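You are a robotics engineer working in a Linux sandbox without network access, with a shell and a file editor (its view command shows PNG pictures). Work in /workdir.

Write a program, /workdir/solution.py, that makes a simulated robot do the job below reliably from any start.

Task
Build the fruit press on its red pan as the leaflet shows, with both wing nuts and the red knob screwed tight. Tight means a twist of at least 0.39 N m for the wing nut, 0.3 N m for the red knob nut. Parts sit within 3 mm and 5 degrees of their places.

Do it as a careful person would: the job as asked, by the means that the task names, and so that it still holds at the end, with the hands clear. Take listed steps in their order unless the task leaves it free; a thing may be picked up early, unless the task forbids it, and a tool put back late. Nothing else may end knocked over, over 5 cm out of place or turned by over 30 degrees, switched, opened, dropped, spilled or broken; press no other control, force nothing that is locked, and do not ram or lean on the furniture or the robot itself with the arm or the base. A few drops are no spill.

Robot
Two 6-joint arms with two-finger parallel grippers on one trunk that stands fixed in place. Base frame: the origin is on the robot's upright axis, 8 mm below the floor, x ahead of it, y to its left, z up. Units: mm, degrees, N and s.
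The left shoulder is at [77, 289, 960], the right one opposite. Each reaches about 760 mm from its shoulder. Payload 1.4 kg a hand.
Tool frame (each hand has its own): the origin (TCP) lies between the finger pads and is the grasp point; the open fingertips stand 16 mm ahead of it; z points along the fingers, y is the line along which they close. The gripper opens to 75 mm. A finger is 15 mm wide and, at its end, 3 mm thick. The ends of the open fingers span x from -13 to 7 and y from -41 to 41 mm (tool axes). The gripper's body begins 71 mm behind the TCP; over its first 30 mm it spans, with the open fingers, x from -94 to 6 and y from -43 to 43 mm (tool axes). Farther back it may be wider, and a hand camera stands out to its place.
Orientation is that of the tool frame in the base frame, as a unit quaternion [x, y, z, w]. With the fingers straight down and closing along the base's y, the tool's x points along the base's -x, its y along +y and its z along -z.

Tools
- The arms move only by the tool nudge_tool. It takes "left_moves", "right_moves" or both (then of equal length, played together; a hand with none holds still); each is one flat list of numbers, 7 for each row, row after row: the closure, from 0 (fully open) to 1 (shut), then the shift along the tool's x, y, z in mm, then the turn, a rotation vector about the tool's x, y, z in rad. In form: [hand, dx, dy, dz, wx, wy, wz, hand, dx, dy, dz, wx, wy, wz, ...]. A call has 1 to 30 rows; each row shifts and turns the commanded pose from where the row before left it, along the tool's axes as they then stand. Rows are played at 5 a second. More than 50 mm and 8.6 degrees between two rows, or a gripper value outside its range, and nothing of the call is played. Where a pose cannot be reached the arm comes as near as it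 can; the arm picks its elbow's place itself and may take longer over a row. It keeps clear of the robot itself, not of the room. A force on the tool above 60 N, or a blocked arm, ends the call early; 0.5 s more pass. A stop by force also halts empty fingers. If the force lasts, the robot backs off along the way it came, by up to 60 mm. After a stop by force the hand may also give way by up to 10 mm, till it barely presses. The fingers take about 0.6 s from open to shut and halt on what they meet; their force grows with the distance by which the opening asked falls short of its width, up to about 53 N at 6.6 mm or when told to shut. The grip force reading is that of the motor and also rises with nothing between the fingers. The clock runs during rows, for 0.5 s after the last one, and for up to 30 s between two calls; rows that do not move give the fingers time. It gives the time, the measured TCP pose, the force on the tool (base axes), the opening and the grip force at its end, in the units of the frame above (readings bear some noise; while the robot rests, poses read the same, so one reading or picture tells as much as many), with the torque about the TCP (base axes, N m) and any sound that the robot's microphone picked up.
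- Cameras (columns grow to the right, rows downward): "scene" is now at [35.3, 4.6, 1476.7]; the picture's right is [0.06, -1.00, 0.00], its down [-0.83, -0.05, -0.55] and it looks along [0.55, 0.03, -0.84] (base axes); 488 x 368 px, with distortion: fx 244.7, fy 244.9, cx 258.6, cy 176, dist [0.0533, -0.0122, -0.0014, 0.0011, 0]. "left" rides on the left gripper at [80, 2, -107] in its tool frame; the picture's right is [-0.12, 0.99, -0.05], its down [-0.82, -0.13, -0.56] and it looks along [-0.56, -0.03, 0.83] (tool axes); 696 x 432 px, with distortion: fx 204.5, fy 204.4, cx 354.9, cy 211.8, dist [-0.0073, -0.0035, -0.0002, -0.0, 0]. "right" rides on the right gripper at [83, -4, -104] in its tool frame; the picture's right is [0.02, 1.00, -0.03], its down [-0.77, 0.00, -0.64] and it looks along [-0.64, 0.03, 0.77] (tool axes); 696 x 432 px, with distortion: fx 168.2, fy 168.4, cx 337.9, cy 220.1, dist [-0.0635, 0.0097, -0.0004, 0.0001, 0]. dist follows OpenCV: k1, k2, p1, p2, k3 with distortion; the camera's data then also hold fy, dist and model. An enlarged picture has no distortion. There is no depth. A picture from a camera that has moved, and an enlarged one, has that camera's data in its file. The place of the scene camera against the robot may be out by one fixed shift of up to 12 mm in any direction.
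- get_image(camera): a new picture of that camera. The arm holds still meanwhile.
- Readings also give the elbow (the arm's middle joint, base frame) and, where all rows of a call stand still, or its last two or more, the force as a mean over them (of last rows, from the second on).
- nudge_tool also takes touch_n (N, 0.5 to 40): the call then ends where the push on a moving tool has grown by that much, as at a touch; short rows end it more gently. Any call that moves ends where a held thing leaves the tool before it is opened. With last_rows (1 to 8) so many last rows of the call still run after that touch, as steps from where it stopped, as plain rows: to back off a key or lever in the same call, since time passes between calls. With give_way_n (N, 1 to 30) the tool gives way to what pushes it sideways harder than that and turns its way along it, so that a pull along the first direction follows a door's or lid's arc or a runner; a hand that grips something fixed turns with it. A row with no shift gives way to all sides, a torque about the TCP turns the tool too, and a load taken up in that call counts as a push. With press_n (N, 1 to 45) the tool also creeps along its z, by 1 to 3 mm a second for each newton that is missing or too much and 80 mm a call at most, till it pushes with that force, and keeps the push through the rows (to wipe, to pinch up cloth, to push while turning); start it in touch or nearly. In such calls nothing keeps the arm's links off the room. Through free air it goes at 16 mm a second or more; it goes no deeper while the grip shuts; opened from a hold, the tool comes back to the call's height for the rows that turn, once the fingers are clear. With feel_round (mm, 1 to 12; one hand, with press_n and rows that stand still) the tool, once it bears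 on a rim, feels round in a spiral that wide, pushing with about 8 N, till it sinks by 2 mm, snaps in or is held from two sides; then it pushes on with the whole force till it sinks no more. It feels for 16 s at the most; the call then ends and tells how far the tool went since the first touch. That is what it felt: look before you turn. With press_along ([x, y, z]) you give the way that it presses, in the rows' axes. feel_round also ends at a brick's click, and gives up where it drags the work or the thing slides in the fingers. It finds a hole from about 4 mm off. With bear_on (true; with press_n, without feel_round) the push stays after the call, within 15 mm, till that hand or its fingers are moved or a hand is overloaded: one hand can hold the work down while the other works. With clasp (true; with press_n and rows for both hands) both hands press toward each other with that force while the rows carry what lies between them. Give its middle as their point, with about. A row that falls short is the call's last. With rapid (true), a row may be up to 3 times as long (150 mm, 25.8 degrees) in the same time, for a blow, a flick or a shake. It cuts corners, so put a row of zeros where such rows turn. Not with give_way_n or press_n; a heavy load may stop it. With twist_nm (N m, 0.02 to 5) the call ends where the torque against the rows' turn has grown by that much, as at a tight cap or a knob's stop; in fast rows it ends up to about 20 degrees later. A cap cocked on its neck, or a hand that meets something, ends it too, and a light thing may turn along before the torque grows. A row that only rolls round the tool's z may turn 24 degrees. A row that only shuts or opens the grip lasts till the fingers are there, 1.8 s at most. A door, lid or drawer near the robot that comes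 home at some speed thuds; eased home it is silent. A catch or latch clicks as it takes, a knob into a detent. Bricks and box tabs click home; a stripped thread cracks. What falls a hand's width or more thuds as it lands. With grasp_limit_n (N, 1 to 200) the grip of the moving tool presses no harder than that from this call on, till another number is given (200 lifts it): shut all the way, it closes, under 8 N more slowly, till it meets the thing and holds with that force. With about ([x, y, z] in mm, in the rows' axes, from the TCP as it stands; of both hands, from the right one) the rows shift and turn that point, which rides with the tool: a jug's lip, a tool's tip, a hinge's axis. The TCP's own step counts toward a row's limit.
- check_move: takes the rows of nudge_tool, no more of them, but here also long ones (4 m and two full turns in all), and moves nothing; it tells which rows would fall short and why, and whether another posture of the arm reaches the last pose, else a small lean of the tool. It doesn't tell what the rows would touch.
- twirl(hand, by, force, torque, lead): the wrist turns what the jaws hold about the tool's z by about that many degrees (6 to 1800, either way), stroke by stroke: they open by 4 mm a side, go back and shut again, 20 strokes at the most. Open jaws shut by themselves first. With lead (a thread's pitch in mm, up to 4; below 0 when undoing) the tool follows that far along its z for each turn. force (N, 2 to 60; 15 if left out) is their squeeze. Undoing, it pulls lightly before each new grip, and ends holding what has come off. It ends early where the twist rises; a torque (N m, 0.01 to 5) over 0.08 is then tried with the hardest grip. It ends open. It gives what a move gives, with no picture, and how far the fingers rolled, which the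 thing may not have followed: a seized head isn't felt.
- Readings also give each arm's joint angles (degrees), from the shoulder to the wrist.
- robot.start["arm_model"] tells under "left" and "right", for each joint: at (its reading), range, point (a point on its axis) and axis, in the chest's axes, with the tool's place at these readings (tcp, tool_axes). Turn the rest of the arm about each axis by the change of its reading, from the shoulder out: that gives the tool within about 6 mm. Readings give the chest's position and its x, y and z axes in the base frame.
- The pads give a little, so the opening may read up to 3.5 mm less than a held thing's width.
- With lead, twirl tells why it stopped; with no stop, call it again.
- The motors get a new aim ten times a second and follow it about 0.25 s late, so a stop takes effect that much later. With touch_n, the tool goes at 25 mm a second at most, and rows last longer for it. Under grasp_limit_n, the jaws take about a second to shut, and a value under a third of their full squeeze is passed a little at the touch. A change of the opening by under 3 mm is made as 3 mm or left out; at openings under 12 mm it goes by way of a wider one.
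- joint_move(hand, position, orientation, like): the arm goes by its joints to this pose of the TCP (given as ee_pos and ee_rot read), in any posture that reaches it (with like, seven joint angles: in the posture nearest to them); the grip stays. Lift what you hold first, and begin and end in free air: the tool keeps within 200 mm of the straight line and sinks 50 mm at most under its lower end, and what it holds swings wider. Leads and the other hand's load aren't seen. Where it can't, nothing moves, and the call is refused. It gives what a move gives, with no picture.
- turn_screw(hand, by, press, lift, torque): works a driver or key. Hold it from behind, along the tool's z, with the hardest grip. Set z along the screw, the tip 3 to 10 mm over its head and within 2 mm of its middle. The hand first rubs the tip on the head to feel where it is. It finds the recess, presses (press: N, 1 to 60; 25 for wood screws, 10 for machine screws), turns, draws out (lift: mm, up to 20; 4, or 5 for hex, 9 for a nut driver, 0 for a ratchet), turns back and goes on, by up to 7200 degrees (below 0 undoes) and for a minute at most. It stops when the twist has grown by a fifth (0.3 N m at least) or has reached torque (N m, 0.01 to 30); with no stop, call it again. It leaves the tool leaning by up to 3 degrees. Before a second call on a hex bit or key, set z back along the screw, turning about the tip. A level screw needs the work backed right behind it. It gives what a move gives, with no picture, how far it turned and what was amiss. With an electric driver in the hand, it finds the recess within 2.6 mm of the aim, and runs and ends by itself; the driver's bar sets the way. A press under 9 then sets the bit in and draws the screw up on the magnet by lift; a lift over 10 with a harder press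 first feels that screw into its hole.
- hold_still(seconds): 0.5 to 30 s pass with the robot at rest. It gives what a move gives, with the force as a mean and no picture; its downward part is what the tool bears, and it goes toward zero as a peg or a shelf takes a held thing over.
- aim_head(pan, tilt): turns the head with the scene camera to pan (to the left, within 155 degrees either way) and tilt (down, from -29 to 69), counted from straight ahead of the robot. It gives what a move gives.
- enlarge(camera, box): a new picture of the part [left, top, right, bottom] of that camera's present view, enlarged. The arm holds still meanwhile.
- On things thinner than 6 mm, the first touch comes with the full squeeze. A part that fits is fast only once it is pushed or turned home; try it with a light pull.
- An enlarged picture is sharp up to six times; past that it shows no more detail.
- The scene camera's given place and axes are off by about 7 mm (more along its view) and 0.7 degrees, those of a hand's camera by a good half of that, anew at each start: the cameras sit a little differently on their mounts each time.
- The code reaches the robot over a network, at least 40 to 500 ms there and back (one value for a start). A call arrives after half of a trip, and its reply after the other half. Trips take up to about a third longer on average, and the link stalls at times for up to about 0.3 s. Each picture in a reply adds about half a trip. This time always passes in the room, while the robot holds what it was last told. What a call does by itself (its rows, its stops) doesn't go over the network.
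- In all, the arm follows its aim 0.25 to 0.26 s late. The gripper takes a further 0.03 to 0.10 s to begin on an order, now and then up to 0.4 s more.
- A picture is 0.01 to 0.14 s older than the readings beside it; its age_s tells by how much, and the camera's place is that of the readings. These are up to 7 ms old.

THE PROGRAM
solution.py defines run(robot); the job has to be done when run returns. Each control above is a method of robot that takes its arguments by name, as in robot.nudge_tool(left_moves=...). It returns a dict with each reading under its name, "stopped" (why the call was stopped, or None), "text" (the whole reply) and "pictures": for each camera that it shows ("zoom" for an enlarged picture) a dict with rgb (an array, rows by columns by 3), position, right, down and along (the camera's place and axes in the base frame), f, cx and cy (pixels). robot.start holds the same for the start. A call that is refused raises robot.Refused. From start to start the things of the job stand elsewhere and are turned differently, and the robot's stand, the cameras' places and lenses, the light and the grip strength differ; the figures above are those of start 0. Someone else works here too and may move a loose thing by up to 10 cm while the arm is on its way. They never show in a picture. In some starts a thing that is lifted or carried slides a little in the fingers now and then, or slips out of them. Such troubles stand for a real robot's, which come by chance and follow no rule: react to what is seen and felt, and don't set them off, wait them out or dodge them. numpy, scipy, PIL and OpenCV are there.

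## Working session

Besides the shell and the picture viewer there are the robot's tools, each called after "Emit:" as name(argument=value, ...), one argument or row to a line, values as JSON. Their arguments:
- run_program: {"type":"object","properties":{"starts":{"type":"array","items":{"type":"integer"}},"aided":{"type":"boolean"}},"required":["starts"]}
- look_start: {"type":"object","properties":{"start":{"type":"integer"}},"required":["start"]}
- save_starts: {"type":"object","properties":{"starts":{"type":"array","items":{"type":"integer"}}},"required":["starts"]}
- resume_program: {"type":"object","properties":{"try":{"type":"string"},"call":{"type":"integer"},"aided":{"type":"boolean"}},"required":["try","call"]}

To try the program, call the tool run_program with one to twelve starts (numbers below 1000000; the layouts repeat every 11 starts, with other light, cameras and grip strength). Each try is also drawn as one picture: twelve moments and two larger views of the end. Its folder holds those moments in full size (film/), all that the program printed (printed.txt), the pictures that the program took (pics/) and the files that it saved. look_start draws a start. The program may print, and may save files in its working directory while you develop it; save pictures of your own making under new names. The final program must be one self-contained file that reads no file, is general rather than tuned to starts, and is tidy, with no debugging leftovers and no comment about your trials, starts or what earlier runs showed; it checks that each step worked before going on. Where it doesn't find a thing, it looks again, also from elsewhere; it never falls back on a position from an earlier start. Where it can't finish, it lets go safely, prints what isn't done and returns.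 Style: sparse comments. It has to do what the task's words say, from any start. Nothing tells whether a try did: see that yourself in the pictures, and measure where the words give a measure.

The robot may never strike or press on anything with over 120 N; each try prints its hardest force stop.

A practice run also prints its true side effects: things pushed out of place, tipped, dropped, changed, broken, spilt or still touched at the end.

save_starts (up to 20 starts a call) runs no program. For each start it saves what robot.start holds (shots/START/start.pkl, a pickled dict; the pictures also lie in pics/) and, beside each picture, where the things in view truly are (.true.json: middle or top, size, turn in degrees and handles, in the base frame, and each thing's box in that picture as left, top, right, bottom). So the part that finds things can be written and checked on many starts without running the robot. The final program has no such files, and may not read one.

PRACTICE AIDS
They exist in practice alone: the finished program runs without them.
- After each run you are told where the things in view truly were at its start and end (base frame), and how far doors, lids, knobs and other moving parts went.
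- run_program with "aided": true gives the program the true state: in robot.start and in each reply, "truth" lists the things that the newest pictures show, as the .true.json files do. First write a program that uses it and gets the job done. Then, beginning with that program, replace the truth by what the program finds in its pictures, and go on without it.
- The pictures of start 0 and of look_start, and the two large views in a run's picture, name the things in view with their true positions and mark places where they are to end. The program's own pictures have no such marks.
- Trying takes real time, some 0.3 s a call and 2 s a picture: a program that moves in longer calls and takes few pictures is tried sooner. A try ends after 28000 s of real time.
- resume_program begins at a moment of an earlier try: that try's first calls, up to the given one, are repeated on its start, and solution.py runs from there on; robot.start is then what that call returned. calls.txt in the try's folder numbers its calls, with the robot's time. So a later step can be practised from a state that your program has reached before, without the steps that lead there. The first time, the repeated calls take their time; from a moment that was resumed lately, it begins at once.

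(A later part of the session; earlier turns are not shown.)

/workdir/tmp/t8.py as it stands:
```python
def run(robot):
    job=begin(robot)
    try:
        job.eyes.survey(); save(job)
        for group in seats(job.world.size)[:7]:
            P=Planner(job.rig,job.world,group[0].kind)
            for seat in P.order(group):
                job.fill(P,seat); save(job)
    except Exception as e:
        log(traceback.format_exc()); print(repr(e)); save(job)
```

```bash
cd /workdir && wc -l src/*.py dev/*.py tmp/t8.py && cat build.py && cat src/head.py src/kin.py src/arm.py
```

```text
   208 src/arm.py
   165 src/fit.py
    11 src/head.py
   220 src/job.py
   133 src/kin.py
   307 src/plan.py
   139 src/shapes.py
   157 src/solid.py
   228 src/survey.py
   262 src/view.py
    97 dev/ba.py
    37 dev/fit.py
    26 dev/fit0.py
    62 dev/hook.py
   130 dev/kin.py
  1830 dev/lib.py
    43 dev/measure.py
    59 dev/optposes.py
    62 dev/parts.py
    11 dev/show.py
    27 dev/tcal.py
    20 dev/tplan.py
    25 dev/tsurvey.py
    56 dev/util.py
    10 tmp/t8.py
  4325 total
import sys,os
MODS=[m for m in ['head','kin','arm','view','solid','shapes','fit','survey','plan','job'] if os.path.exists(f'/workdir/src/{m}.py')]
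src=''.join(open(f'/workdir/src/{m}.py').read() for m in MODS)
open('/workdir/dev/lib.py','w').write(src)
extra=''.join('\n\n'+open(f).read() for f in sys.argv[1:])
open('/workdir/solution.py','w').write(src+extra)
"""Builds the fruit press shown on the leaflet."""
import functools
import itertools
from typing import NamedTuple

import cv2
import numpy as np
from scipy import ndimage, sparse
from scipy.spatial import ConvexHull
from scipy.spatial.transform import Rotation


UP = np.array([0.0, 0.0, 1.0])
SIDE = {"left": -1.0, "right": 1.0}


def norm(v):
    return np.linalg.norm(v, axis=-1)


def unit(v):
    return np.asarray(v, float) / norm(v)[..., None]


def rot(vec):
    return Rotation.from_rotvec(vec).as_matrix()


def rotvec(mat):
    return Rotation.from_matrix(mat).as_rotvec()


def about(axis, angle):
    i, j = (axis + 1) % 3, (axis + 2) % 3
    r = np.zeros(np.shape(angle) + (3, 3))
    r[..., axis, axis] = 1
    r[..., i, i] = r[..., j, j] = np.cos(angle)
    r[..., j, i], r[..., i, j] = np.sin(angle), -np.sin(angle)
    return r


rot_x, rot_y, rot_z = (functools.partial(about, axis) for axis in range(3))


def pose(p=(0, 0, 0), r=np.eye(3)):
    t = np.zeros(np.broadcast_shapes(np.shape(p)[:-1], r.shape[:-2]) + (4, 4))
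    t[..., :3, :3], t[..., :3, 3], t[..., 3, 3] = r, p, 1
    return t


inv = np.linalg.inv


def apply(t, points):
    return np.asarray(points, float) @ t[:3, :3].T + t[:3, 3]


def raised(t, height):
    return pose(np.multiply.outer(height, UP)) @ t


def nudged(t, step):
    """t shifted by step[:3] and turned by step[3:] about its own origin, in outer axes."""
    return pose(t[:3, 3] + step[:3], rot(step[3:6]) @ t[:3, :3])


def gap(a, b):
    """The step that takes b to a."""
    return np.r_[a[:3, 3] - b[:3, 3], rotvec(a[:3, :3] @ b[:3, :3].T)]


def wrap(a, period=2 * np.pi):
    return (a + period / 2) % period - period / 2


def yaw_of(place):
    return np.arctan2(place[1, 0] - place[0, 1], place[0, 0] + place[1, 1])


def lean_of(place):
    return np.degrees(np.arccos(np.clip(place[2, 2], -1, 1)))


def upright(point, yaw):
    return pose(point, rot_z(yaw))


def leaning(azimuth, tilt):
    """Tool axes with the fingers leaning by tilt towards azimuth and closing level."""
    return rot_z(azimuth) @ rot_y(np.pi - tilt)


UPPER, FORE, WRIST, REACH_Z, REACH_X = 264.0, 252.24, 74.0, 166.28, 44.02
BEND = np.radians(103.76)


def base_of(hand):
    return np.array([60.0, -300.0 * SIDE[hand], 960.0])


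def chain(hand, q):
    """Tool pose, joint points and joint axes; q is in the right arm's convention."""
    q = np.moveaxis(q, -1, 0)
    column = rot_z(q[0])
    out, n, up = np.moveaxis(column, -1, 0)
    wrist = column @ rot_y(q[1] + q[2] + q[3])
    links = [base_of(hand) + 0 * out, 20 * out, UPPER * (column @ rot_y(q[1]))[..., 2],
             FORE * (column @ rot_y(q[1] + q[2] - BEND))[..., 0], WRIST * wrist[..., 2], 0 * out]
    points = np.cumsum(np.stack(links, axis=-2), axis=-2)
    r = wrist @ rot_x(q[4]) @ rot_z(q[5])
    return (pose(points[..., 5, :] + r @ [REACH_X, 0, REACH_Z], r), points,
            np.stack([up, n, n, n, wrist[..., 0], r[..., 2]], axis=-2))


def fk(hand, q):
    return chain(hand, q)[0]


def ik(hand, t):
    """Joint angles (elbow up) and the shoulder-to-wrist span."""
    r = t[..., :3, :3]
    x, y, z = np.moveaxis(t[..., :3, 3] - r @ [REACH_X, 0, REACH_Z] - base_of(hand), -1, 0)
    yaw = np.arctan2(y, x)
    r = rot_z(-yaw) @ r
    dip = np.arctan2(r[..., 0, 2], r[..., 2, 2]) % (2 * np.pi)
    r = rot_y(-dip) @ r
    a, b = np.hypot(x, y) - 20 - WRIST * np.sin(dip), z - WRIST * np.cos(dip)
    span = np.hypot(a, b)
    fold = np.arccos(np.clip((span ** 2 - UPPER ** 2 - FORE ** 2) / (2 * UPPER * FORE), -1, 1))
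    shoulder = np.arctan2(a, b) - np.arctan2(FORE * np.sin(fold), UPPER + FORE * np.cos(fold))
    elbow = BEND - np.pi / 2 + fold
    return np.stack([yaw, shoulder, elbow, wrap(dip - shoulder - elbow), np.arctan2(-r[..., 1, 2], r[..., 2, 2]),
                     np.arctan2(-r[..., 0, 1], r[..., 0, 0])], axis=-1), span


def read_joints(hand, reply):
    a = np.radians(np.delete(reply[hand + "_joint angles"], 2))
    a[4] -= np.pi / 2
    a[[0, 4, 5]] *= SIDE[hand]
    return a


def read_pose(hand, reply):
    return pose(reply[hand + "_ee_pos"], Rotation.from_quat(reply[hand + "_ee_rot"]).as_matrix())


class Trouble(Exception):
    """A step didn't work."""


PLAY = np.radians(0.09)
DRAG = np.radians([0.21, 0.25, 0.13, 0.13, 0.24, 0.25])
CREEP = np.radians(0.05)
RUN_UP = np.radians([0.2, 0, 0, 0, 0.4, 0.4])
JOINT_LOW = np.radians([-140, -60, 28, -85, -80, -115])
JOINT_HIGH = np.radians([140, 110, 165, 85, 80, 115])


def sag(hand, q):
    """How far the links hang beyond the motors' readings."""
    tool, points, axes = chain(hand, q)
    masses = [(1, 1.5, (points[1] + points[2]) / 2), (2, 1.0, (points[2] + points[3]) / 2),
              (3, 0.45, points[3]), (4, 0.4, points[4]), (5, 1.0, points[4] + 60 * tool[:3, 2])]
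    torque = np.zeros(6)
    for last, mass, at in masses:
        lever = at - points[:last + 1]
        torque[:last + 1] += 0.00981 * mass * (axes[:last + 1, 1] * lever[:, 0] - axes[:last + 1, 0] * lever[:, 1])
    angles = torque * [0, 0.035, 0, 0.29, 0.6, 0]
    angles[4] += 0.1 * np.tanh(torque[4] / 0.05)
    return np.radians(angles)


def fused_joints(hand, reply):
    """Joint angles from the rounded joint and pose readings together."""
    q = read_joints(hand, reply)
    tool, points, axes = chain(hand, q)
    jacobian = np.vstack([np.cross(axes, tool[:3, 3] - points).T, axes.T, np.eye(6)])
    weight = 1 / np.r_[[0.12] * 3, [0.0007] * 3, [0.0006] * 6]
    miss = np.r_[gap(read_pose(hand, reply), tool), np.zeros(6)]
    return q + np.linalg.lstsq(jacobian * weight[:, None], miss * weight, rcond=None)[0]


def camera_pose(picture):
    u, _, v = np.linalg.svd(np.column_stack([picture["right"], picture["down"], picture["along"]]))
    return pose(picture["position"], u @ v)


def eased(count):
    """Fractions of a path that start and end slowly."""
    speed = np.minimum(1, np.minimum(np.arange(1, count + 1), np.arange(count, 0, -1)) / 2.5)
    return np.cumsum(speed) / speed.sum()


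class Arm:
    """One arm: what it is told, what it reads, and the calibrated model of where it truly is."""

    def __init__(self, rig, hand):
        self.rig, self.hand = rig, hand
        start = rig.robot.start
        self.q = self.wish = fused_joints(hand, start)
        self.aim = self.goal = fk(hand, self.q)
        self.offset, self.base = np.zeros(6), np.eye(4)
        self.mount = inv(self.aim) @ camera_pose(start["pictures"][hand])
        self.palm = palm_shape(self.mount[:3, 3])
        self.bias, self.way = np.zeros(6), np.zeros(6)
        self.slack, self.closure, self.width = 0.0, 0.0, start[hand + "_width"]
        self.force, self.torque = np.zeros(3), np.zeros(3)

    def true_joints(self, q, slack=0.0):
        return q + self.offset + sag(self.hand, q + self.offset) + [slack, 0, 0, 0, 0, 0]

    def true_pose(self, q, slack=0.0):
        return self.base @ fk(self.hand, self.true_joints(q, slack))

    def tool(self):
        return self.true_pose(self.q, self.slack)

    def posture(self, tool):
        return ik(self.hand, inv(self.base) @ tool)

    def joints_for(self, tool):
        q = self.posture(tool)[0]
        return q - self.offset - sag(self.hand, q)

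    def margin(self, tool):
        """Degrees left to the nearest joint limit or to full stretch; negative when out of reach."""
        q = self.posture(tool)[0] - self.offset
        return np.degrees(np.minimum(q - JOINT_LOW, JOINT_HIGH - q).min(axis=-1))

    def links(self, tool):
        """Points along the middle of the upper arm, the forearm and the wrist."""
        _, points, axes = chain(self.hand, self.posture(tool)[0])
        shoulder, elbow, bend, wrist = np.moveaxis(points[..., 1:5, :], -2, 0)
        ends = [(shoulder, elbow), (elbow, bend), (bend, wrist), (wrist - 60 * axes[..., 4, :], wrist + 60 * axes[..., 4, :])]
        return apply(self.base, np.concatenate([np.linspace(a, b, 8, axis=-2) for a, b in ends], axis=-2)[..., 3:, :])

    def blocks(self):
        """The arm's shapes, where they are now."""
        tool = self.tool()
        return jaws(tool, self.width) + [(self.palm, tool)] + [(LINK, pose(p)) for p in self.links(tool)[::2]]

    def note(self, reply, passed=()):
        q = fused_joints(self.hand, reply)
        last = self.q[0]
        for angle in [a for a in passed if abs(a - q[0]) > 6 * PLAY] + [q[0]]:
            self.slack = float(np.clip(self.slack - (angle - last), -PLAY, PLAY))
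            last = angle
        self.q = q
        self.width = reply[self.hand + "_width"]
        self.force = np.array(reply[self.hand + "_ft_force"])
        self.torque = np.array(reply[self.hand + "_ft_torque"])

    def trim(self):
        """Puts part of the joints' present lag down to their load, so that further rows make up for it."""
        lag = self.wish - self.q - [self.slack, 0, 0, 0, 0, 0]
        self.bias = self.bias + np.clip(lag * np.interp(np.abs(lag), [0.003, 0.015], [0.35, 0.9]), -0.04, 0.04)

    def run(self, joints, rest=1, **options):
        """Plays motor joint angles, one row each, leading each joint by its friction; tells why it stopped, if it did."""
        joints = list(joints) + [joints[-1]] * rest
        for first in range(0, len(joints), 30):
            rows, batch, before = [], joints[first:first + 30], (self.aim, self.wish, self.way)
            for q in batch:
                self.way = np.where(np.abs(q - self.wish) > CREEP, np.sign(q - self.wish), self.way)
                step = inv(self.aim) @ fk(self.hand, q + self.bias + DRAG * self.way)
                shift, turn = step[:3, 3].round(1), rotvec(step[:3, :3]).round(3)
                rows += [self.closure, *shift, *turn]
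                self.aim, self.wish = self.aim @ pose(shift, rot(turn)), q
            try:
                reply = self.rig.robot.nudge_tool(**{self.hand + "_moves": [float(x) for x in rows]}, **options)
            except self.rig.robot.Refused as refusal:
                self.aim, self.wish, self.way = before
                raise Trouble(f"a move was refused ({refusal})")
            self.rig.note(reply, self, [q[0] for q in batch])
            if reply["stopped"]:
                self.aim, self.wish, self.goal = fk(self.hand, self.q), self.q, self.tool()
                self.bias, self.way = np.zeros(6), np.zeros(6)
                return reply["stopped"]
        return None

    def rows(self, path, speed=38.0, turn=0.115):
        """Motor joint angles along path(0..1), within so many mm and rad a row."""
        marks = np.linspace(0, 1, 31)
        poses = fk(self.hand, np.array([path(s) for s in marks]))
        steps = np.array([gap(b, a) for a, b in zip(poses, poses[1:])])
        total = np.r_[0, np.cumsum(np.maximum(norm(steps[:, :3]) / speed, norm(steps[:, 3:]) / turn) + 1e-6)]
        count = int(np.ceil(total[-1] + min(1.8, total[-1] * 1.2) + 0.01))
        return [path(s) for s in np.interp(eased(count) * total[-1], total, marks)]

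    def line(self, start, end, speed=38.0):
        step = gap(end, start)
        return self.rows(lambda s: self.joints_for(nudged(start, s * step)), speed)

    def through(self, stops):
        marks = np.linspace(0, 1, len(stops))
        return self.rows(lambda s: np.array([np.interp(s, marks, angles) for angles in np.transpose(stops)]))

    def swing(self, q, **options):
        """Straight in joint space to the given motor angles."""
        self.goal = self.true_pose(q)
        return self.run(self.through([self.wish, q]), **options)

    def glide(self, target, speed=20.0, **options):
        """In a straight line to a true tool pose."""
        start, self.goal = self.true_pose(self.wish), target
        return self.run(self.line(start, target, speed), **options)

    def miss(self, points=None):
        """How far points that ride with the tool still are from these goals."""
        points = self.goal[:3, 3] if points is None else points
        return points - apply(self.tool() @ inv(self.goal), points)

    def settle(self, target, within=0.8, points=None):
        """Brings the tool down to a pose in free air, each joint always from the same side."""
        self.goal, q = target, self.joints_for(target)
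        back = self.joints_for(raised(target, 8)) + RUN_UP - q
        for _ in range(4):
            self.trim()
            if self.run(self.through([self.wish, q + back]) + [q + back * s for s in (1, 0.6, 0.3, 0.1, 0)], 0):
                raise Trouble("the hand met something")
            if norm(self.miss(points) * [1, 1, 0.3]).max() < within:
                break

    def open_to(self, width, rest=1, **options):
        self.closure = float(np.clip(1 - width / 75, 0, 1))
        return self.run([self.wish], rest, **options)


class Rig:
    """The robot: both arms and the scene camera."""

    def __init__(self, robot):
        self.robot = robot
        self.arms = {hand: Arm(self, hand) for hand in SIDE}
        self.scene = camera_pose(robot.start["pictures"]["scene"])
        self.lens = {name: {k: v for k, v in picture.items() if k != "rgb"} | {"size": picture["rgb"].shape[1::-1]}
                     for name, picture in robot.start["pictures"].items()}
        self.reply = robot.start

    def note(self, reply, mover=None, passed=()):
        self.reply = reply
        for arm in self.arms.values():
            arm.note(reply, passed if arm is mover else ())

    def camera(self, name):
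        return self.scene if name == "scene" else self.arms[name].tool() @ self.arms[name].mount

    def rebase(self, change):
        self.scene = change @ self.scene
        for arm in self.arms.values():
            arm.base = change @ arm.base
            arm.goal = arm.true_pose(arm.wish)
```

```bash
cd /workdir && cat src/view.py src/solid.py src/shapes.py
```

```text
def lens_matrix(lens):
    return np.array([[lens["f"], 0, lens["cx"] - 0.5], [0, lens.get("fy", lens["f"]), lens["cy"] - 0.5], [0, 0, 1]])


def distorted(lens, rays):
    points = np.c_[rays, np.ones(len(rays))]
    return cv2.projectPoints(points, np.zeros(3), np.zeros(3), lens_matrix(lens),
                             np.array(lens.get("dist", [0] * 5), float))[0][:, 0]


class View:
    """An undistorted picture with the pose of its camera and whatever of the robot blocks it."""

    def __init__(self, rgb, f, centre, camera, valid=None):
        self.rgb, self.f, self.centre, self.pose = rgb, f, np.asarray(centre, float), camera
        self.valid = np.ones(rgb.shape[:2], bool) if valid is None else valid
        self.blocks = []
        self.cache = {}

    @classmethod
    def of(cls, picture, camera):
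        rgb, matrix = picture["rgb"], lens_matrix(picture)
        valid = None
        if "dist" in picture:
            flat = matrix.copy()
            flat[1, 1] = flat[0, 0]
            u, v = cv2.initUndistortRectifyMap(matrix, np.array(picture["dist"], float), None, flat,
                                               rgb.shape[1::-1], cv2.CV_32FC1)
            valid = (u > 0) & (v > 0) & (u < rgb.shape[1] - 1) & (v < rgb.shape[0] - 1)
            rgb = cv2.remap(rgb, u, v, cv2.INTER_CUBIC, borderMode=cv2.BORDER_REPLICATE)
        return cls(rgb, picture["f"], matrix[:2, 2], camera, valid)

    @property
    def eye(self):
        return self.pose[:3, 3]

    def rebase(self, change):
        self.pose = change @ self.pose
        self.blocks = [(shape, change @ at) for shape, at in self.blocks]

    def project(self, points):
        local = apply(inv(self.pose), points)
        depth = np.maximum(local[..., 2], 1e-3)
        return local[..., :2] / depth[..., None] * self.f + self.centre, local[..., 2]

    def inside(self, uv, border=2):
        height, width = self.valid.shape
        u, v = uv[..., 0], uv[..., 1]
        ok = (u >= border) & (v >= border) & (u < width - border - 1) & (v < height - border - 1)
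        return ok & self.valid[np.clip(v, 0, height - 1).astype(int), np.clip(u, 0, width - 1).astype(int)]

    def on_plane(self, uv, z):
        rays = np.c_[(np.atleast_2d(uv) - self.centre) / self.f, np.ones(len(np.atleast_2d(uv)))] @ self.pose[:3, :3].T
        return self.eye + rays * ((z - self.eye[2]) / rays[:, 2:])


def features(view, keep):
    grey = cv2.cvtColor(view.rgb, cv2.COLOR_RGB2GRAY)
    sift = cv2.SIFT_create(2000, contrastThreshold=0.02, enable_precise_upscale=True)
    keys, codes = sift.detectAndCompute(grey, (keep & view.valid).astype(np.uint8))
    if len(keys) < 20:
        return np.zeros((0, 2)), np.zeros((0, 128), np.float32), np.zeros(0)
    rays = (np.array([k.pt for k in keys]) - view.centre) / view.f
    weight = view.f / np.sqrt(np.maximum(1, np.array([k.size for k in keys]) / 4))
    return rays, np.sqrt(codes / codes.sum(axis=1, keepdims=True)), weight


def tracks(views, found):
    """Chains matching features; gives each sighting's view, point number, ray and weight."""
    first = np.cumsum([0] + [len(f[0]) for f in found])
    links = []
    for i, j in itertools.combinations(range(len(views)), 2):
        if views[i].pose[:3, 2] @ views[j].pose[:3, 2] < 0.4 or min(len(found[i][0]), len(found[j][0])) < 20:
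            continue
        likeness = found[i][1] @ found[j][1].T
        rows, best = np.arange(len(likeness)), likeness.argmax(axis=1)
        top = likeness[rows, best]
        mutual = likeness.max(axis=0)[best] <= top
        likeness[rows, best] = 0
        good = np.flatnonzero(mutual & (1 - top < 0.68 * (1 - likeness.max(axis=1))))
        if len(good) < 14:
            continue
        _, agree = cv2.findEssentialMat(found[i][0][good], found[j][0][best[good]], np.eye(3), cv2.USAC_ACCURATE,
                                        0.999, 1 / min(views[i].f, views[j].f))
        if agree is not None and agree.sum() >= 13 and agree.mean() > 0.35:
            links += [(-top[k], first[i] + k, first[j] + best[k]) for k in good[agree[:, 0] > 0]]
    owner = np.repeat(np.arange(len(views)), np.diff(first))
    group = {}
    for _, a, b in sorted(links):
        one, other = group.setdefault(a, {owner[a]: a}), group.setdefault(b, {owner[b]: b})
        if not one.keys() & other.keys():
            one.update(other)
            group.update({k: one for k in other.values()})
    chains = [list(g.values()) for g in {id(g): g for g in group.values()}.values() if len(g) >= 2]
    if len(chains) < 100:
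        raise Trouble("the cameras show too little to calibrate the arms")
    members = np.concatenate(chains)
    number = np.repeat(np.arange(len(chains)), [len(c) for c in chains])
    return (owner[members], number, np.vstack([f[0] for f in found])[members],
            np.concatenate([f[2] for f in found])[members])


def summed(index, values, count):
    total = np.zeros((count,) + values.shape[1:])
    np.add.at(total, index, values)
    return total


def triangulate(cameras, seen_by, number, rays):
    count = number.max() + 1
    way = unit(np.einsum("nij,nj->ni", cameras[seen_by, :3, :3], np.c_[rays, np.ones(len(rays))]))
    across = np.eye(3) - way[:, :, None] * way[:, None]
    eyes = cameras[seen_by, :3, 3]
    lhs = summed(number, across + 3e-4 * np.eye(3), count)
    rhs = summed(number, np.einsum("nij,nj->ni", across, eyes) + 3e-4 * (eyes + 1000 * way), count)
    return np.linalg.solve(lhs, rhs[..., None])[..., 0]


def adjust(model, spread, firmness, seen_by, number, rays, weight):
    """Bundle adjustment in which model(errors) predicts the cameras to within firmness."""
    errors = np.zeros(len(spread))
    cameras = model(errors)
    size, count = 6 * len(cameras), number.max() + 1
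    tie = 1 / np.ravel(firmness) ** 2
    rows = np.broadcast_to(6 * seen_by[:, None, None] + np.arange(6)[:, None], (len(rays), 6, 3)).ravel()
    columns = np.broadcast_to(3 * number[:, None, None] + np.arange(3), (len(rays), 6, 3)).ravel()
    for turn in range(32):
        expected = model(errors)
        if turn in (0, 3, 6, 10, 14, 20):
            points = triangulate(cameras, seen_by, number, rays)
            slope = np.column_stack([np.ravel([gap(a, b) for a, b in zip(model(errors + 0.01 * d), expected)]) /
                                     (0.01 * s) for d, s in zip(np.diag(spread), spread)])
        axes = cameras[seen_by, :3, :3]
        reach = points[number] - cameras[seen_by, :3, 3]
        local = np.einsum("nji,nj->ni", axes, reach)
        depth = np.maximum(local[:, 2:], 40)
        miss = (local[:, :2] / depth - rays) * weight[:, None]
        by_local = np.concatenate([np.tile(np.eye(2), (len(rays), 1, 1)), -(local[:, :2] / depth)[..., None]], axis=2)
        by_point = np.einsum("nij,nkj->nik", by_local, axes) * (weight[:, None] / depth)[..., None]
        by_camera = np.concatenate([-by_point, np.cross(by_point, reach[:, None])], axis=2)
        off = np.linalg.norm(miss, axis=1)
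        trust = (local[:, 2] > 40) / (1 + (off / max(0.5, 15 * 0.78 ** turn)) ** 2) / 0.4 ** 2
        pair = lambda a, b: np.einsum("n,nia,nib->nab", trust, a, b)
        pull = lambda a: np.einsum("n,nia,ni->na", trust, a, miss)
        point_block = summed(number, pair(by_point, by_point), count)
        point_block = np.linalg.inv(point_block * (1 + 1e-5 * np.eye(3)) + 1e-5 * np.eye(3))
        point_block = sparse.bsr_matrix((point_block, np.arange(count), np.arange(count + 1))).tocsr()
        point_pull = summed(number, pull(by_point), count).ravel()
        mixed = sparse.csr_matrix((pair(by_camera, by_point).ravel(), (rows, columns)), shape=(size, 3 * count))
        link = np.hstack([np.eye(size), -slope])
        stray = np.ravel([gap(a, b) for a, b in zip(cameras, expected)])
        lhs = link.T @ (link * tie[:, None]) + np.diag(np.r_[np.zeros(size), spread ** -2])
        rhs = link.T @ (tie * stray) + np.r_[np.zeros(size), errors / spread ** 2]
        lhs[:size, :size] += (sparse.block_diag(list(summed(seen_by, pair(by_camera, by_camera), len(cameras)))) -
                              mixed @ point_block @ mixed.T).toarray()
        rhs[:size] += summed(seen_by, pull(by_camera), len(cameras)).ravel() - mixed @ (point_block @ point_pull)
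        step = -np.linalg.solve(lhs, rhs)
        points = points - (point_block @ (point_pull + mixed.T @ step[:size])).reshape(-1, 3)
        cameras = np.array([nudged(c, d) for c, d in zip(cameras, step[:size].reshape(-1, 6))])
        errors = errors + step[size:]
    firm = (np.bincount(number, off < 1) >= 3) & (np.bincount(number, off > 1.5) == 0)
    return errors, cameras, points[firm]


def calibrate(rig, shots, scene_view):
    """Finds the arms' joint offsets, bases and camera mounts, and the scene camera's pose, from pictures of the room."""
    views = [view for _, _, _, view in shots] + [scene_view]
    found = []
    for arm, _, _, view in shots:
        dark = np.percentile([v.rgb.max(axis=2) for a, _, _, v in shots if a is arm], 70, axis=0) < 105
        dark[:int(view.centre[1] - 0.15 * view.f)] = False
        found.append(features(view, cv2.dilate(dark.astype(np.uint8), np.ones((21, 21))) == 0))
    found.append(features(scene_view, True))
    arms = list(rig.arms.values())
    mounts, scene = [arm.mount for arm in arms], rig.scene
    spread = np.r_[np.tile(np.r_[np.radians([0.3, 0.7, 0.7, 2.5, 2.5, 3]), [8] * 3, [0.012] * 3, 3, 3, 6, [0.008] * 3], 2),
                   [7] * 3, [0.01] * 3]

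    def model(errors):
        for arm, mount, own in zip(arms, mounts, errors[:36].reshape(2, 18)):
            arm.offset = own[:6]
            arm.base = nudged(pose(base_of(arm.hand)), own[6:12]) @ pose(-base_of(arm.hand))
            arm.mount = mount @ nudged(np.eye(4), own[12:])
        return np.array([arm.true_pose(q, slack) @ arm.mount for arm, q, slack, _ in shots] +
                        [nudged(scene, errors[36:])])

    firmness = [[0.35] * 3 + [0.0012] * 3] * len(views)
    errors, cameras, cloud = adjust(model, spread, firmness, *tracks(views, found))
    model(errors)
    for view, camera in zip(views, cameras):
        view.pose = camera
    rig.scene = cameras[-1]
    return cloud


def box_around(rig, name, points, most):
    """The box of a camera's plain picture that holds the points, enlarging no more than most times."""
    lens = rig.lens[name]
    local = apply(inv(rig.camera(name)), points)
    rays = local[:, :2] / np.maximum(local[:, 2:], 20)
    size = np.array(lens["size"])
    uv = np.clip(distorted(lens, np.clip(rays, -0.55 * size / lens["f"], 0.55 * size / lens["f"])), 0, size)
    half = np.maximum(np.ptp(uv, axis=0), size / most) / 2
    middle = np.clip((uv.min(axis=0) + uv.max(axis=0)) / 2, half, size - half)
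    return middle - half, middle + half


def enlarged(rig, name, low, high):
    box = [int(v) for v in np.r_[np.floor(low), np.ceil(high)].clip(0, np.tile(rig.lens[name]["size"], 2))]
    return View.of(rig.robot.enlarge(camera=name, box=box)["pictures"]["zoom"], rig.camera(name))


def mosaic(rig, points, f):
    """One scene picture of focal length f, put together from enlargements that cover the points."""
    lens = rig.lens["scene"]
    low, high = box_around(rig, "scene", points, 6)
    tile = np.array(lens["size"]) * lens["f"] / f
    counts = np.maximum(1, np.ceil((high - low) / tile - 0.1)).astype(int)
    step = (high - low) / counts
    tiles = [enlarged(rig, "scene", low + step * k - 2, low + step * np.add(k, 1) + 2) for k in np.ndindex(*counts)]
    if len(tiles) == 1:
        return tiles[0]
    corners = np.array([(np.array([[0, 0], t.rgb.shape[1::-1]]) - t.centre) / t.f for t in tiles]).reshape(-1, 2)
    centre, size = -corners.min(axis=0) * f, tuple(int(v) for v in np.ptp(corners, axis=0) * f)
    total, weight = np.zeros(size[::-1] + (3,), np.float32), np.zeros(size[::-1], np.float32)
    for view in tiles:
        warp = np.c_[np.eye(2) * f / view.f, centre - view.centre * f / view.f]
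        fade = np.minimum(ndimage.distance_transform_edt(np.pad(view.valid, 1))[1:-1, 1:-1] - 1, 12)
        fade = cv2.warpAffine(fade.astype(np.float32), warp, size)
        total += fade[..., None] * cv2.warpAffine(view.rgb, warp, size, flags=cv2.INTER_CUBIC,
                                                  borderMode=cv2.BORDER_REPLICATE)
        weight += fade
    rgb = np.clip(total / np.maximum(weight, 1e-6)[..., None], 0, 255).astype(np.uint8)
    return View(rgb, f, centre, rig.scene, ndimage.binary_erosion(weight > 0.5, iterations=3))


PARK = np.radians([-60, 0, 95, 70, 0, 0])
CALIBRATION = np.radians([
    [-31, -22, 97, 71, -7, -61], [-9, 31, 57, 79, -27, -102], [46, 1, 113, 63, 45, -83], [51, 30, 77, 72, 53, -83],
    [43, -9, 124, 16, 34, -76], [10, -39, 116, 65, 22, -51], [49, -41, 140, 28, 15, 101], [44, 27, 48, 79, 19, 91],
    [6, 2, 105, 49, -51, 32], [-10, 12, 104, 61, -57, 108], [-24, 14, 103, 77, -45, 72]])


def mirrored(arm, q):
    side = SIDE[arm.hand]
    return q * [side, 1, 1, 1, side, side]


def tour(rig):
    """Pictures from many postures high over the table; leaves both arms parked."""
    shots = []
    for arm in rig.arms.values():
        arm.swing(mirrored(arm, PARK))
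    for arm in rig.arms.values():
        for q in CALIBRATION:
            arm.swing(mirrored(arm, q), rest=2)
            picture = rig.robot.get_image(camera=arm.hand)["pictures"][arm.hand]
            shots.append((arm, arm.q, arm.slack, View.of(picture, camera_pose(picture))))
        arm.swing(mirrored(arm, PARK))
    return shots


def polygon(radius, z, sides=24, at=(0, 0), phase=0.0):
    a = phase + np.arange(sides) * 2 * np.pi / sides
    return np.c_[at[0] + radius * np.cos(a), at[1] + radius * np.sin(a), np.full(sides, float(z))]


def octagon(apothem, z):
    return polygon(apothem / np.cos(np.pi / 8), z, 8, phase=np.pi / 8)


def oblong(x0, x1, y0, y1, z):
    return np.array([[x0, y0, z], [x1, y0, z], [x1, y1, z], [x0, y1, z]], float)


def square(half, z):
    return oblong(-half, half, -half, half, z)


def turned(points, angle):
    return np.asarray(points, float) @ rot_z(angle).T


def between(a, b, count):
    return a + np.outer((np.arange(count) + 0.5) / count, b - a)


class Solid:
    """A convex body given by its corners."""

    def __init__(self, *corners):
        self.corners = np.vstack(corners)
        hull = ConvexHull(self.corners)
        self.faces = self.corners[hull.simplices]
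        self.planes = hull.equations[np.unique(hull.equations.round(4), axis=0, return_index=True)[1]]
        self.middle = (self.corners.min(axis=0) + self.corners.max(axis=0)) / 2
        self.radius = np.linalg.norm(self.corners - self.middle, axis=1).max()

    def distance(self, points):
        return (points @ self.planes[:, :3].T + self.planes[:, 3]).max(axis=-1)

    def hides(self, points, eye, grow):
        rays = eye - points
        rate = rays @ self.planes[:, :3].T
        cross = (grow - points @ self.planes[:, :3].T - self.planes[:, 3]) / np.where(rate == 0, 1e-9, rate)
        return np.where(rate < 0, cross, 0).max(axis=1).clip(0) < np.where(rate >= 0, cross, 1).min(axis=1).clip(None, 1)

    def skin(self, step):
        """Points on the surface, about step apart."""
        points = [self.corners]
        for a, b, c in self.faces:
            count = int(1.5 * max(np.linalg.norm(b - a), np.linalg.norm(c - a), np.linalg.norm(c - b)) / step) + 1
            i, j = np.triu_indices(count + 1)
            points.append(a + np.outer(i / count, b - a) + np.outer(1 - j / count, c - a))
        points = np.vstack(points)
        return points[np.unique(np.round(points / step), axis=0, return_index=True)[1]]


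class Shape:
    """Convex solids, and the lines and round outlines by which a part is seen."""

    def __init__(self, step=3.0):
        self.step = step
        self.solids, self.rounds = [], []
        self.points, self.tangents = np.zeros((0, 3)), np.zeros((0, 3))

    def solid(self, *corners):
        self.solids.append(Solid(*corners))

    def mark(self, points, tangents):
        self.points = np.vstack([self.points, points])
        self.tangents = np.vstack([self.tangents, np.broadcast_to(tangents, points.shape)])

    def lines(self, starts, ends):
        for a, b in zip(starts, ends):
            self.mark(between(a, b, max(1, int(np.linalg.norm(b - a) / self.step))), unit(b - a))

    def loops(self, *loops):
        for corners in loops:
            self.lines(corners, np.roll(corners, -1, axis=0))

    def circle(self, radius, z, at=(0, 0)):
        count = max(20, int(2 * np.pi * radius / self.step))
        self.mark(polygon(radius, z, count, at), polygon(1, 0, count, phase=np.pi / 2))

    def prism(self, bottom, top):
        self.solid(bottom, top)
        self.loops(bottom, top)
        self.lines(bottom, top)

    def round(self, a, b, radius):
        a, b = np.array(a, float), np.array(b, float)
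        ring = polygon(radius, 0, 16) @ Rotation.align_vectors([b - a], [UP])[0].as_matrix().T
        self.solid(a + ring, b + ring)
        self.rounds.append((a, b, radius))

    def post(self, radius, z0, z1, at=(0, 0), bore=0):
        self.round([*at, z0], [*at, z1], radius)
        self.circle(radius, z0, at)
        self.circle(radius, z1, at)
        if bore:
            self.circle(bore, z1 - 0.3, at)

    def scaled(self, size):
        shape = Shape(self.step)
        shape.solids = [Solid(solid.corners * size) for solid in self.solids]
        shape.rounds = [(a * size, b * size, radius * size) for a, b, radius in self.rounds]
        shape.mark(self.points * size, self.tangents)
        return shape

    def add(self, other, place):
        self.solids += [Solid(apply(place, solid.corners)) for solid in other.solids]
        self.rounds += [(apply(place, a), apply(place, b), radius) for a, b, radius in other.rounds]
        self.mark(apply(place, other.points), other.tangents @ place[:3, :3].T)

    def corners(self):
        return np.vstack([solid.corners for solid in self.solids])

    def skin(self):
        return np.vstack([solid.skin(self.step + 2) for solid in self.solids])

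    def core(self):
        return np.vstack([(solid.corners + solid.corners.mean(axis=0)) / 2 for solid in self.solids])

    def distance(self, points):
        return np.min([solid.distance(points) for solid in self.solids], axis=0)

    def balls(self):
        return np.array([solid.middle for solid in self.solids]), np.array([solid.radius for solid in self.solids])

    def outline(self, eye):
        """Points and directions of all lines, with those that round surfaces show to the eye."""
        points, tangents = [self.points], [self.tangents]
        for a, b, radius in self.rounds:
            axis, count = unit(b - a), max(2, int(np.linalg.norm(b - a) / self.step))
            facing = eye - a - (eye - a) @ axis * axis
            lean = min(radius / np.linalg.norm(facing), 0.99)
            facing = unit(facing)
            aside = np.sqrt(1 - lean ** 2) * np.cross(axis, facing)
            points += [between(a, b, count) + radius * (lean * facing + side * aside) for side in (-1, 1)]
            tangents.append(np.tile(axis, (2 * count, 1)))
        return np.vstack(points), np.vstack(tangents)

    def hides(self, points, eye, grow):
        middles, radii = self.balls
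        rays = unit(points - eye)
        along = (middles - eye) @ rays.T
        close = ((middles - eye) ** 2).sum(axis=1)[:, None] - along ** 2 < (radii[:, None] + abs(grow)) ** 2
        hidden = np.zeros(len(points), bool)
        for k in np.flatnonzero(close.any(axis=1)):
            if self.solids[k].distance(eye) > 3:
                hidden[close[k]] |= self.solids[k].hides(points[close[k]], eye, grow)
        return hidden


ROD, ROD_TOP, PAN_FLOOR, TRAY = 88.55, 164.0, 17.0, 5.2


def pan_shape():
    def rim(inset, z):
        arc = polygon(51 - inset, z, 24)[:7] + [65.2, 26.2, 0]
        return np.vstack([arc, arc[::-1] * [-1, 1, 1], arc * [-1, -1, 1], arc[::-1] * [1, -1, 1]])

    shape = Shape(4)
    shape.solid(rim(0, -PAN_FLOOR), rim(0, 0))
    shape.loops(rim(0, 10.5), rim(0, -7))
    edges = [rim(0, 0), rim(0, 10.5), rim(3.3, 10.5), rim(6, 0)]
    corners = [0, 3, 6, 7, 10, 13, 14, 17, 20, 21, 24, 27]
    for a, b in zip(corners, np.roll(corners, 1)):
        shape.solid(*[edge[[a, b]] for edge in edges])
    for x in (-ROD, ROD):
        shape.round([x, 0, 0], [x, 0, ROD_TOP], 4.6)
        for radius, z in (4.6, 0), (4.6, 146), (3.7, ROD_TOP):
            shape.circle(radius, z, (x, 0))
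    return shape


def add_eyes(shape, radius, height, neck, root):
    for side in (-1, 1):
        shape.post(radius, 0, height, (side * ROD, 0), 5.2)
        low, high = [oblong(side * root, side * (ROD - np.sqrt(radius ** 2 - neck ** 2)), -neck, neck, z) for z in (0, height)]
        shape.solid(low, high)
        shape.lines([*low[::2], *high[::2]], [*low[1::2], *high[1::2]])


def band_shape(inner, outer, eye_height, pockets):
    shape = Shape()
    edges = [octagon(apothem, z) for apothem in (inner, outer) for z in (0, 16.3)]
    shape.loops(*edges)
    shape.lines([*edges[0], *edges[2]], [*edges[1], *edges[3]])
    for k in range(8):
        shape.solid(*[edge[[k - 1, k]] for edge in edges])
        if pockets:
            shape.loops(turned(oblong(46, 58.4, -16.5, 16.5, 16.3), k * np.pi / 4))
    add_eyes(shape, 11.1, eye_height, 6.3, outer)
    return shape


def stave_shape():
    shape = Shape()
    low, high = [oblong(-15.8, 15.8, -5.5, 5.5, z) for z in (2.7, 90.4)]
    foot, top = [oblong(-14, 14, -3.8, 3.8, z) for z in (0, 93.1)]
    shape.solid(foot, low, high, top)
    shape.loops(low, high, top)
    shape.lines(low, high)
    return shape


def turned_shape(step, *posts, bore=0):
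    shape = Shape(step)
    for post in posts:
        shape.post(*post, bore=bore)
    return shape


def beam_shape():
    shape = turned_shape(3, (15.7, 0, 21.5), (11.1, 64.4, 68.3))
    add_eyes(shape, 12, 14, 9.8, 12.3)
    shape.round([0, 0, 21.5], [0, 0, 64.4], 7.2)
    shape.prism(square(5.6, 68.3), square(5.25, 81))
    shape.round([0, 0, 81], [0, 0, 92], 3.5)
    shape.circle(2.9, 92)
    return shape


def nut_shape():
    shape = turned_shape(1.5, (9.4, 0, 12.1), bore=4.9)
    wing = np.array([[9, 0, 3.2], [19.2, 0, 10.2], [21, 0, 22], [13, 0, 22], [9, 0, 12.4]])
    for angle in (0, np.pi):
        shape.prism(turned(wing - [0, 2.05, 0], angle), turned(wing + [0, 2.05, 0], angle))
    return shape


def handle_shape():
    shape = Shape(2)
    shape.prism(square(11.9, 0), square(11.9, 12.4))
    shape.loops(square(6.6, 12.4))
    for way in polygon(1, 0, 4):
        shape.round(11.9 * way + 7.2 * UP, 37 * way + 7.2 * UP, 4.1)
        shape.post(7.25, 3.6, 11, 43.8 * way[:2])
        shape.solid(polygon(7.25, 11, 12, 43.8 * way), polygon(3.7, 14.6, 12, 43.8 * way))
        shape.circle(3.7, 14.6, 43.8 * way[:2])
    return shape


SHAPES = {
    "pan": pan_shape(),
    "ring": band_shape(43.4, 61, 10.3, True),
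    "hoop": band_shape(59.2, 61.9, 16, False),
    "stave": stave_shape(),
    "long sleeve": turned_shape(2, (8.75, 0, 60.4), bore=5.15),
    "short sleeve": turned_shape(2, (8.75, 0, 41.5), bore=5.15),
    "plate": turned_shape(3, (42.1, 0, 13.2), (18.5, 15, 18.7), (10.2, 19, 122.6)),
    "beam": beam_shape(),
    "nut": nut_shape(),
    "handle": handle_shape(),
    "knob": turned_shape(1.5, (8, 0, 7), (15, 7, 18.2)),
}
SYMMETRY = {"pan": 2, "ring": 2, "hoop": 2, "stave": 2, "beam": 2, "nut": 2, "handle": 4}


def finger_shape():
    """The finger on the tool's +y side with the jaws shut."""
    shape = Shape()
    cuts = [np.array([[back, inner, z], [5.5, inner, z], [5.5, front, z], [max(back, -12), front, z], [back, rear, z]])
            for z, back, inner, front, rear in [(15.5, -7, 0, 3, 3), (0, -20.5, 0, 5, 4), (-12, -31, 0, 9, 5),
                                                (-35, -54, 1, 20, 8), (-46, -72, 2, 27, 12), (-52, -98, 2, 30, 20),
                                                (-70, -98, 2, 30, 20)]]
    for a, b in zip(cuts, cuts[1:]):
        shape.solid(a, b)
    return shape


def palm_shape(camera):
    shape = Shape(7)
    shape.solid(oblong(-95, 6, -44, 44, -56), oblong(-95, 6, -44, 44, -90))
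    shape.solid(oblong(-95, -70, -17, 17, -90), oblong(-95, -70, -17, 17, -112))
    shape.round([-44, 0, -90], [-44, 0, -180], 30)
    x, y, z = camera
    shape.solid(*[oblong(x - 14, x + 18, y - 14, y + 14, z + dz) for dz in (4, -30)])
    shape.solid(*[oblong(-20, x, min(y, 0) - 12, max(y, 0) + 12, z + dz) for dz in (-10, -24)])
    return shape


FINGER = finger_shape()
LINK = Shape()
LINK.solid(polygon(28, -45, 6), polygon(52, 0, 6), polygon(28, 45, 6))
MIRROR = np.diag([1.0, -1, 1, 1])


def jaws(tool, width):
    return [(FINGER, tool @ side @ pose([0, width / 2, 0])) for side in (np.eye(4), MIRROR)]
```

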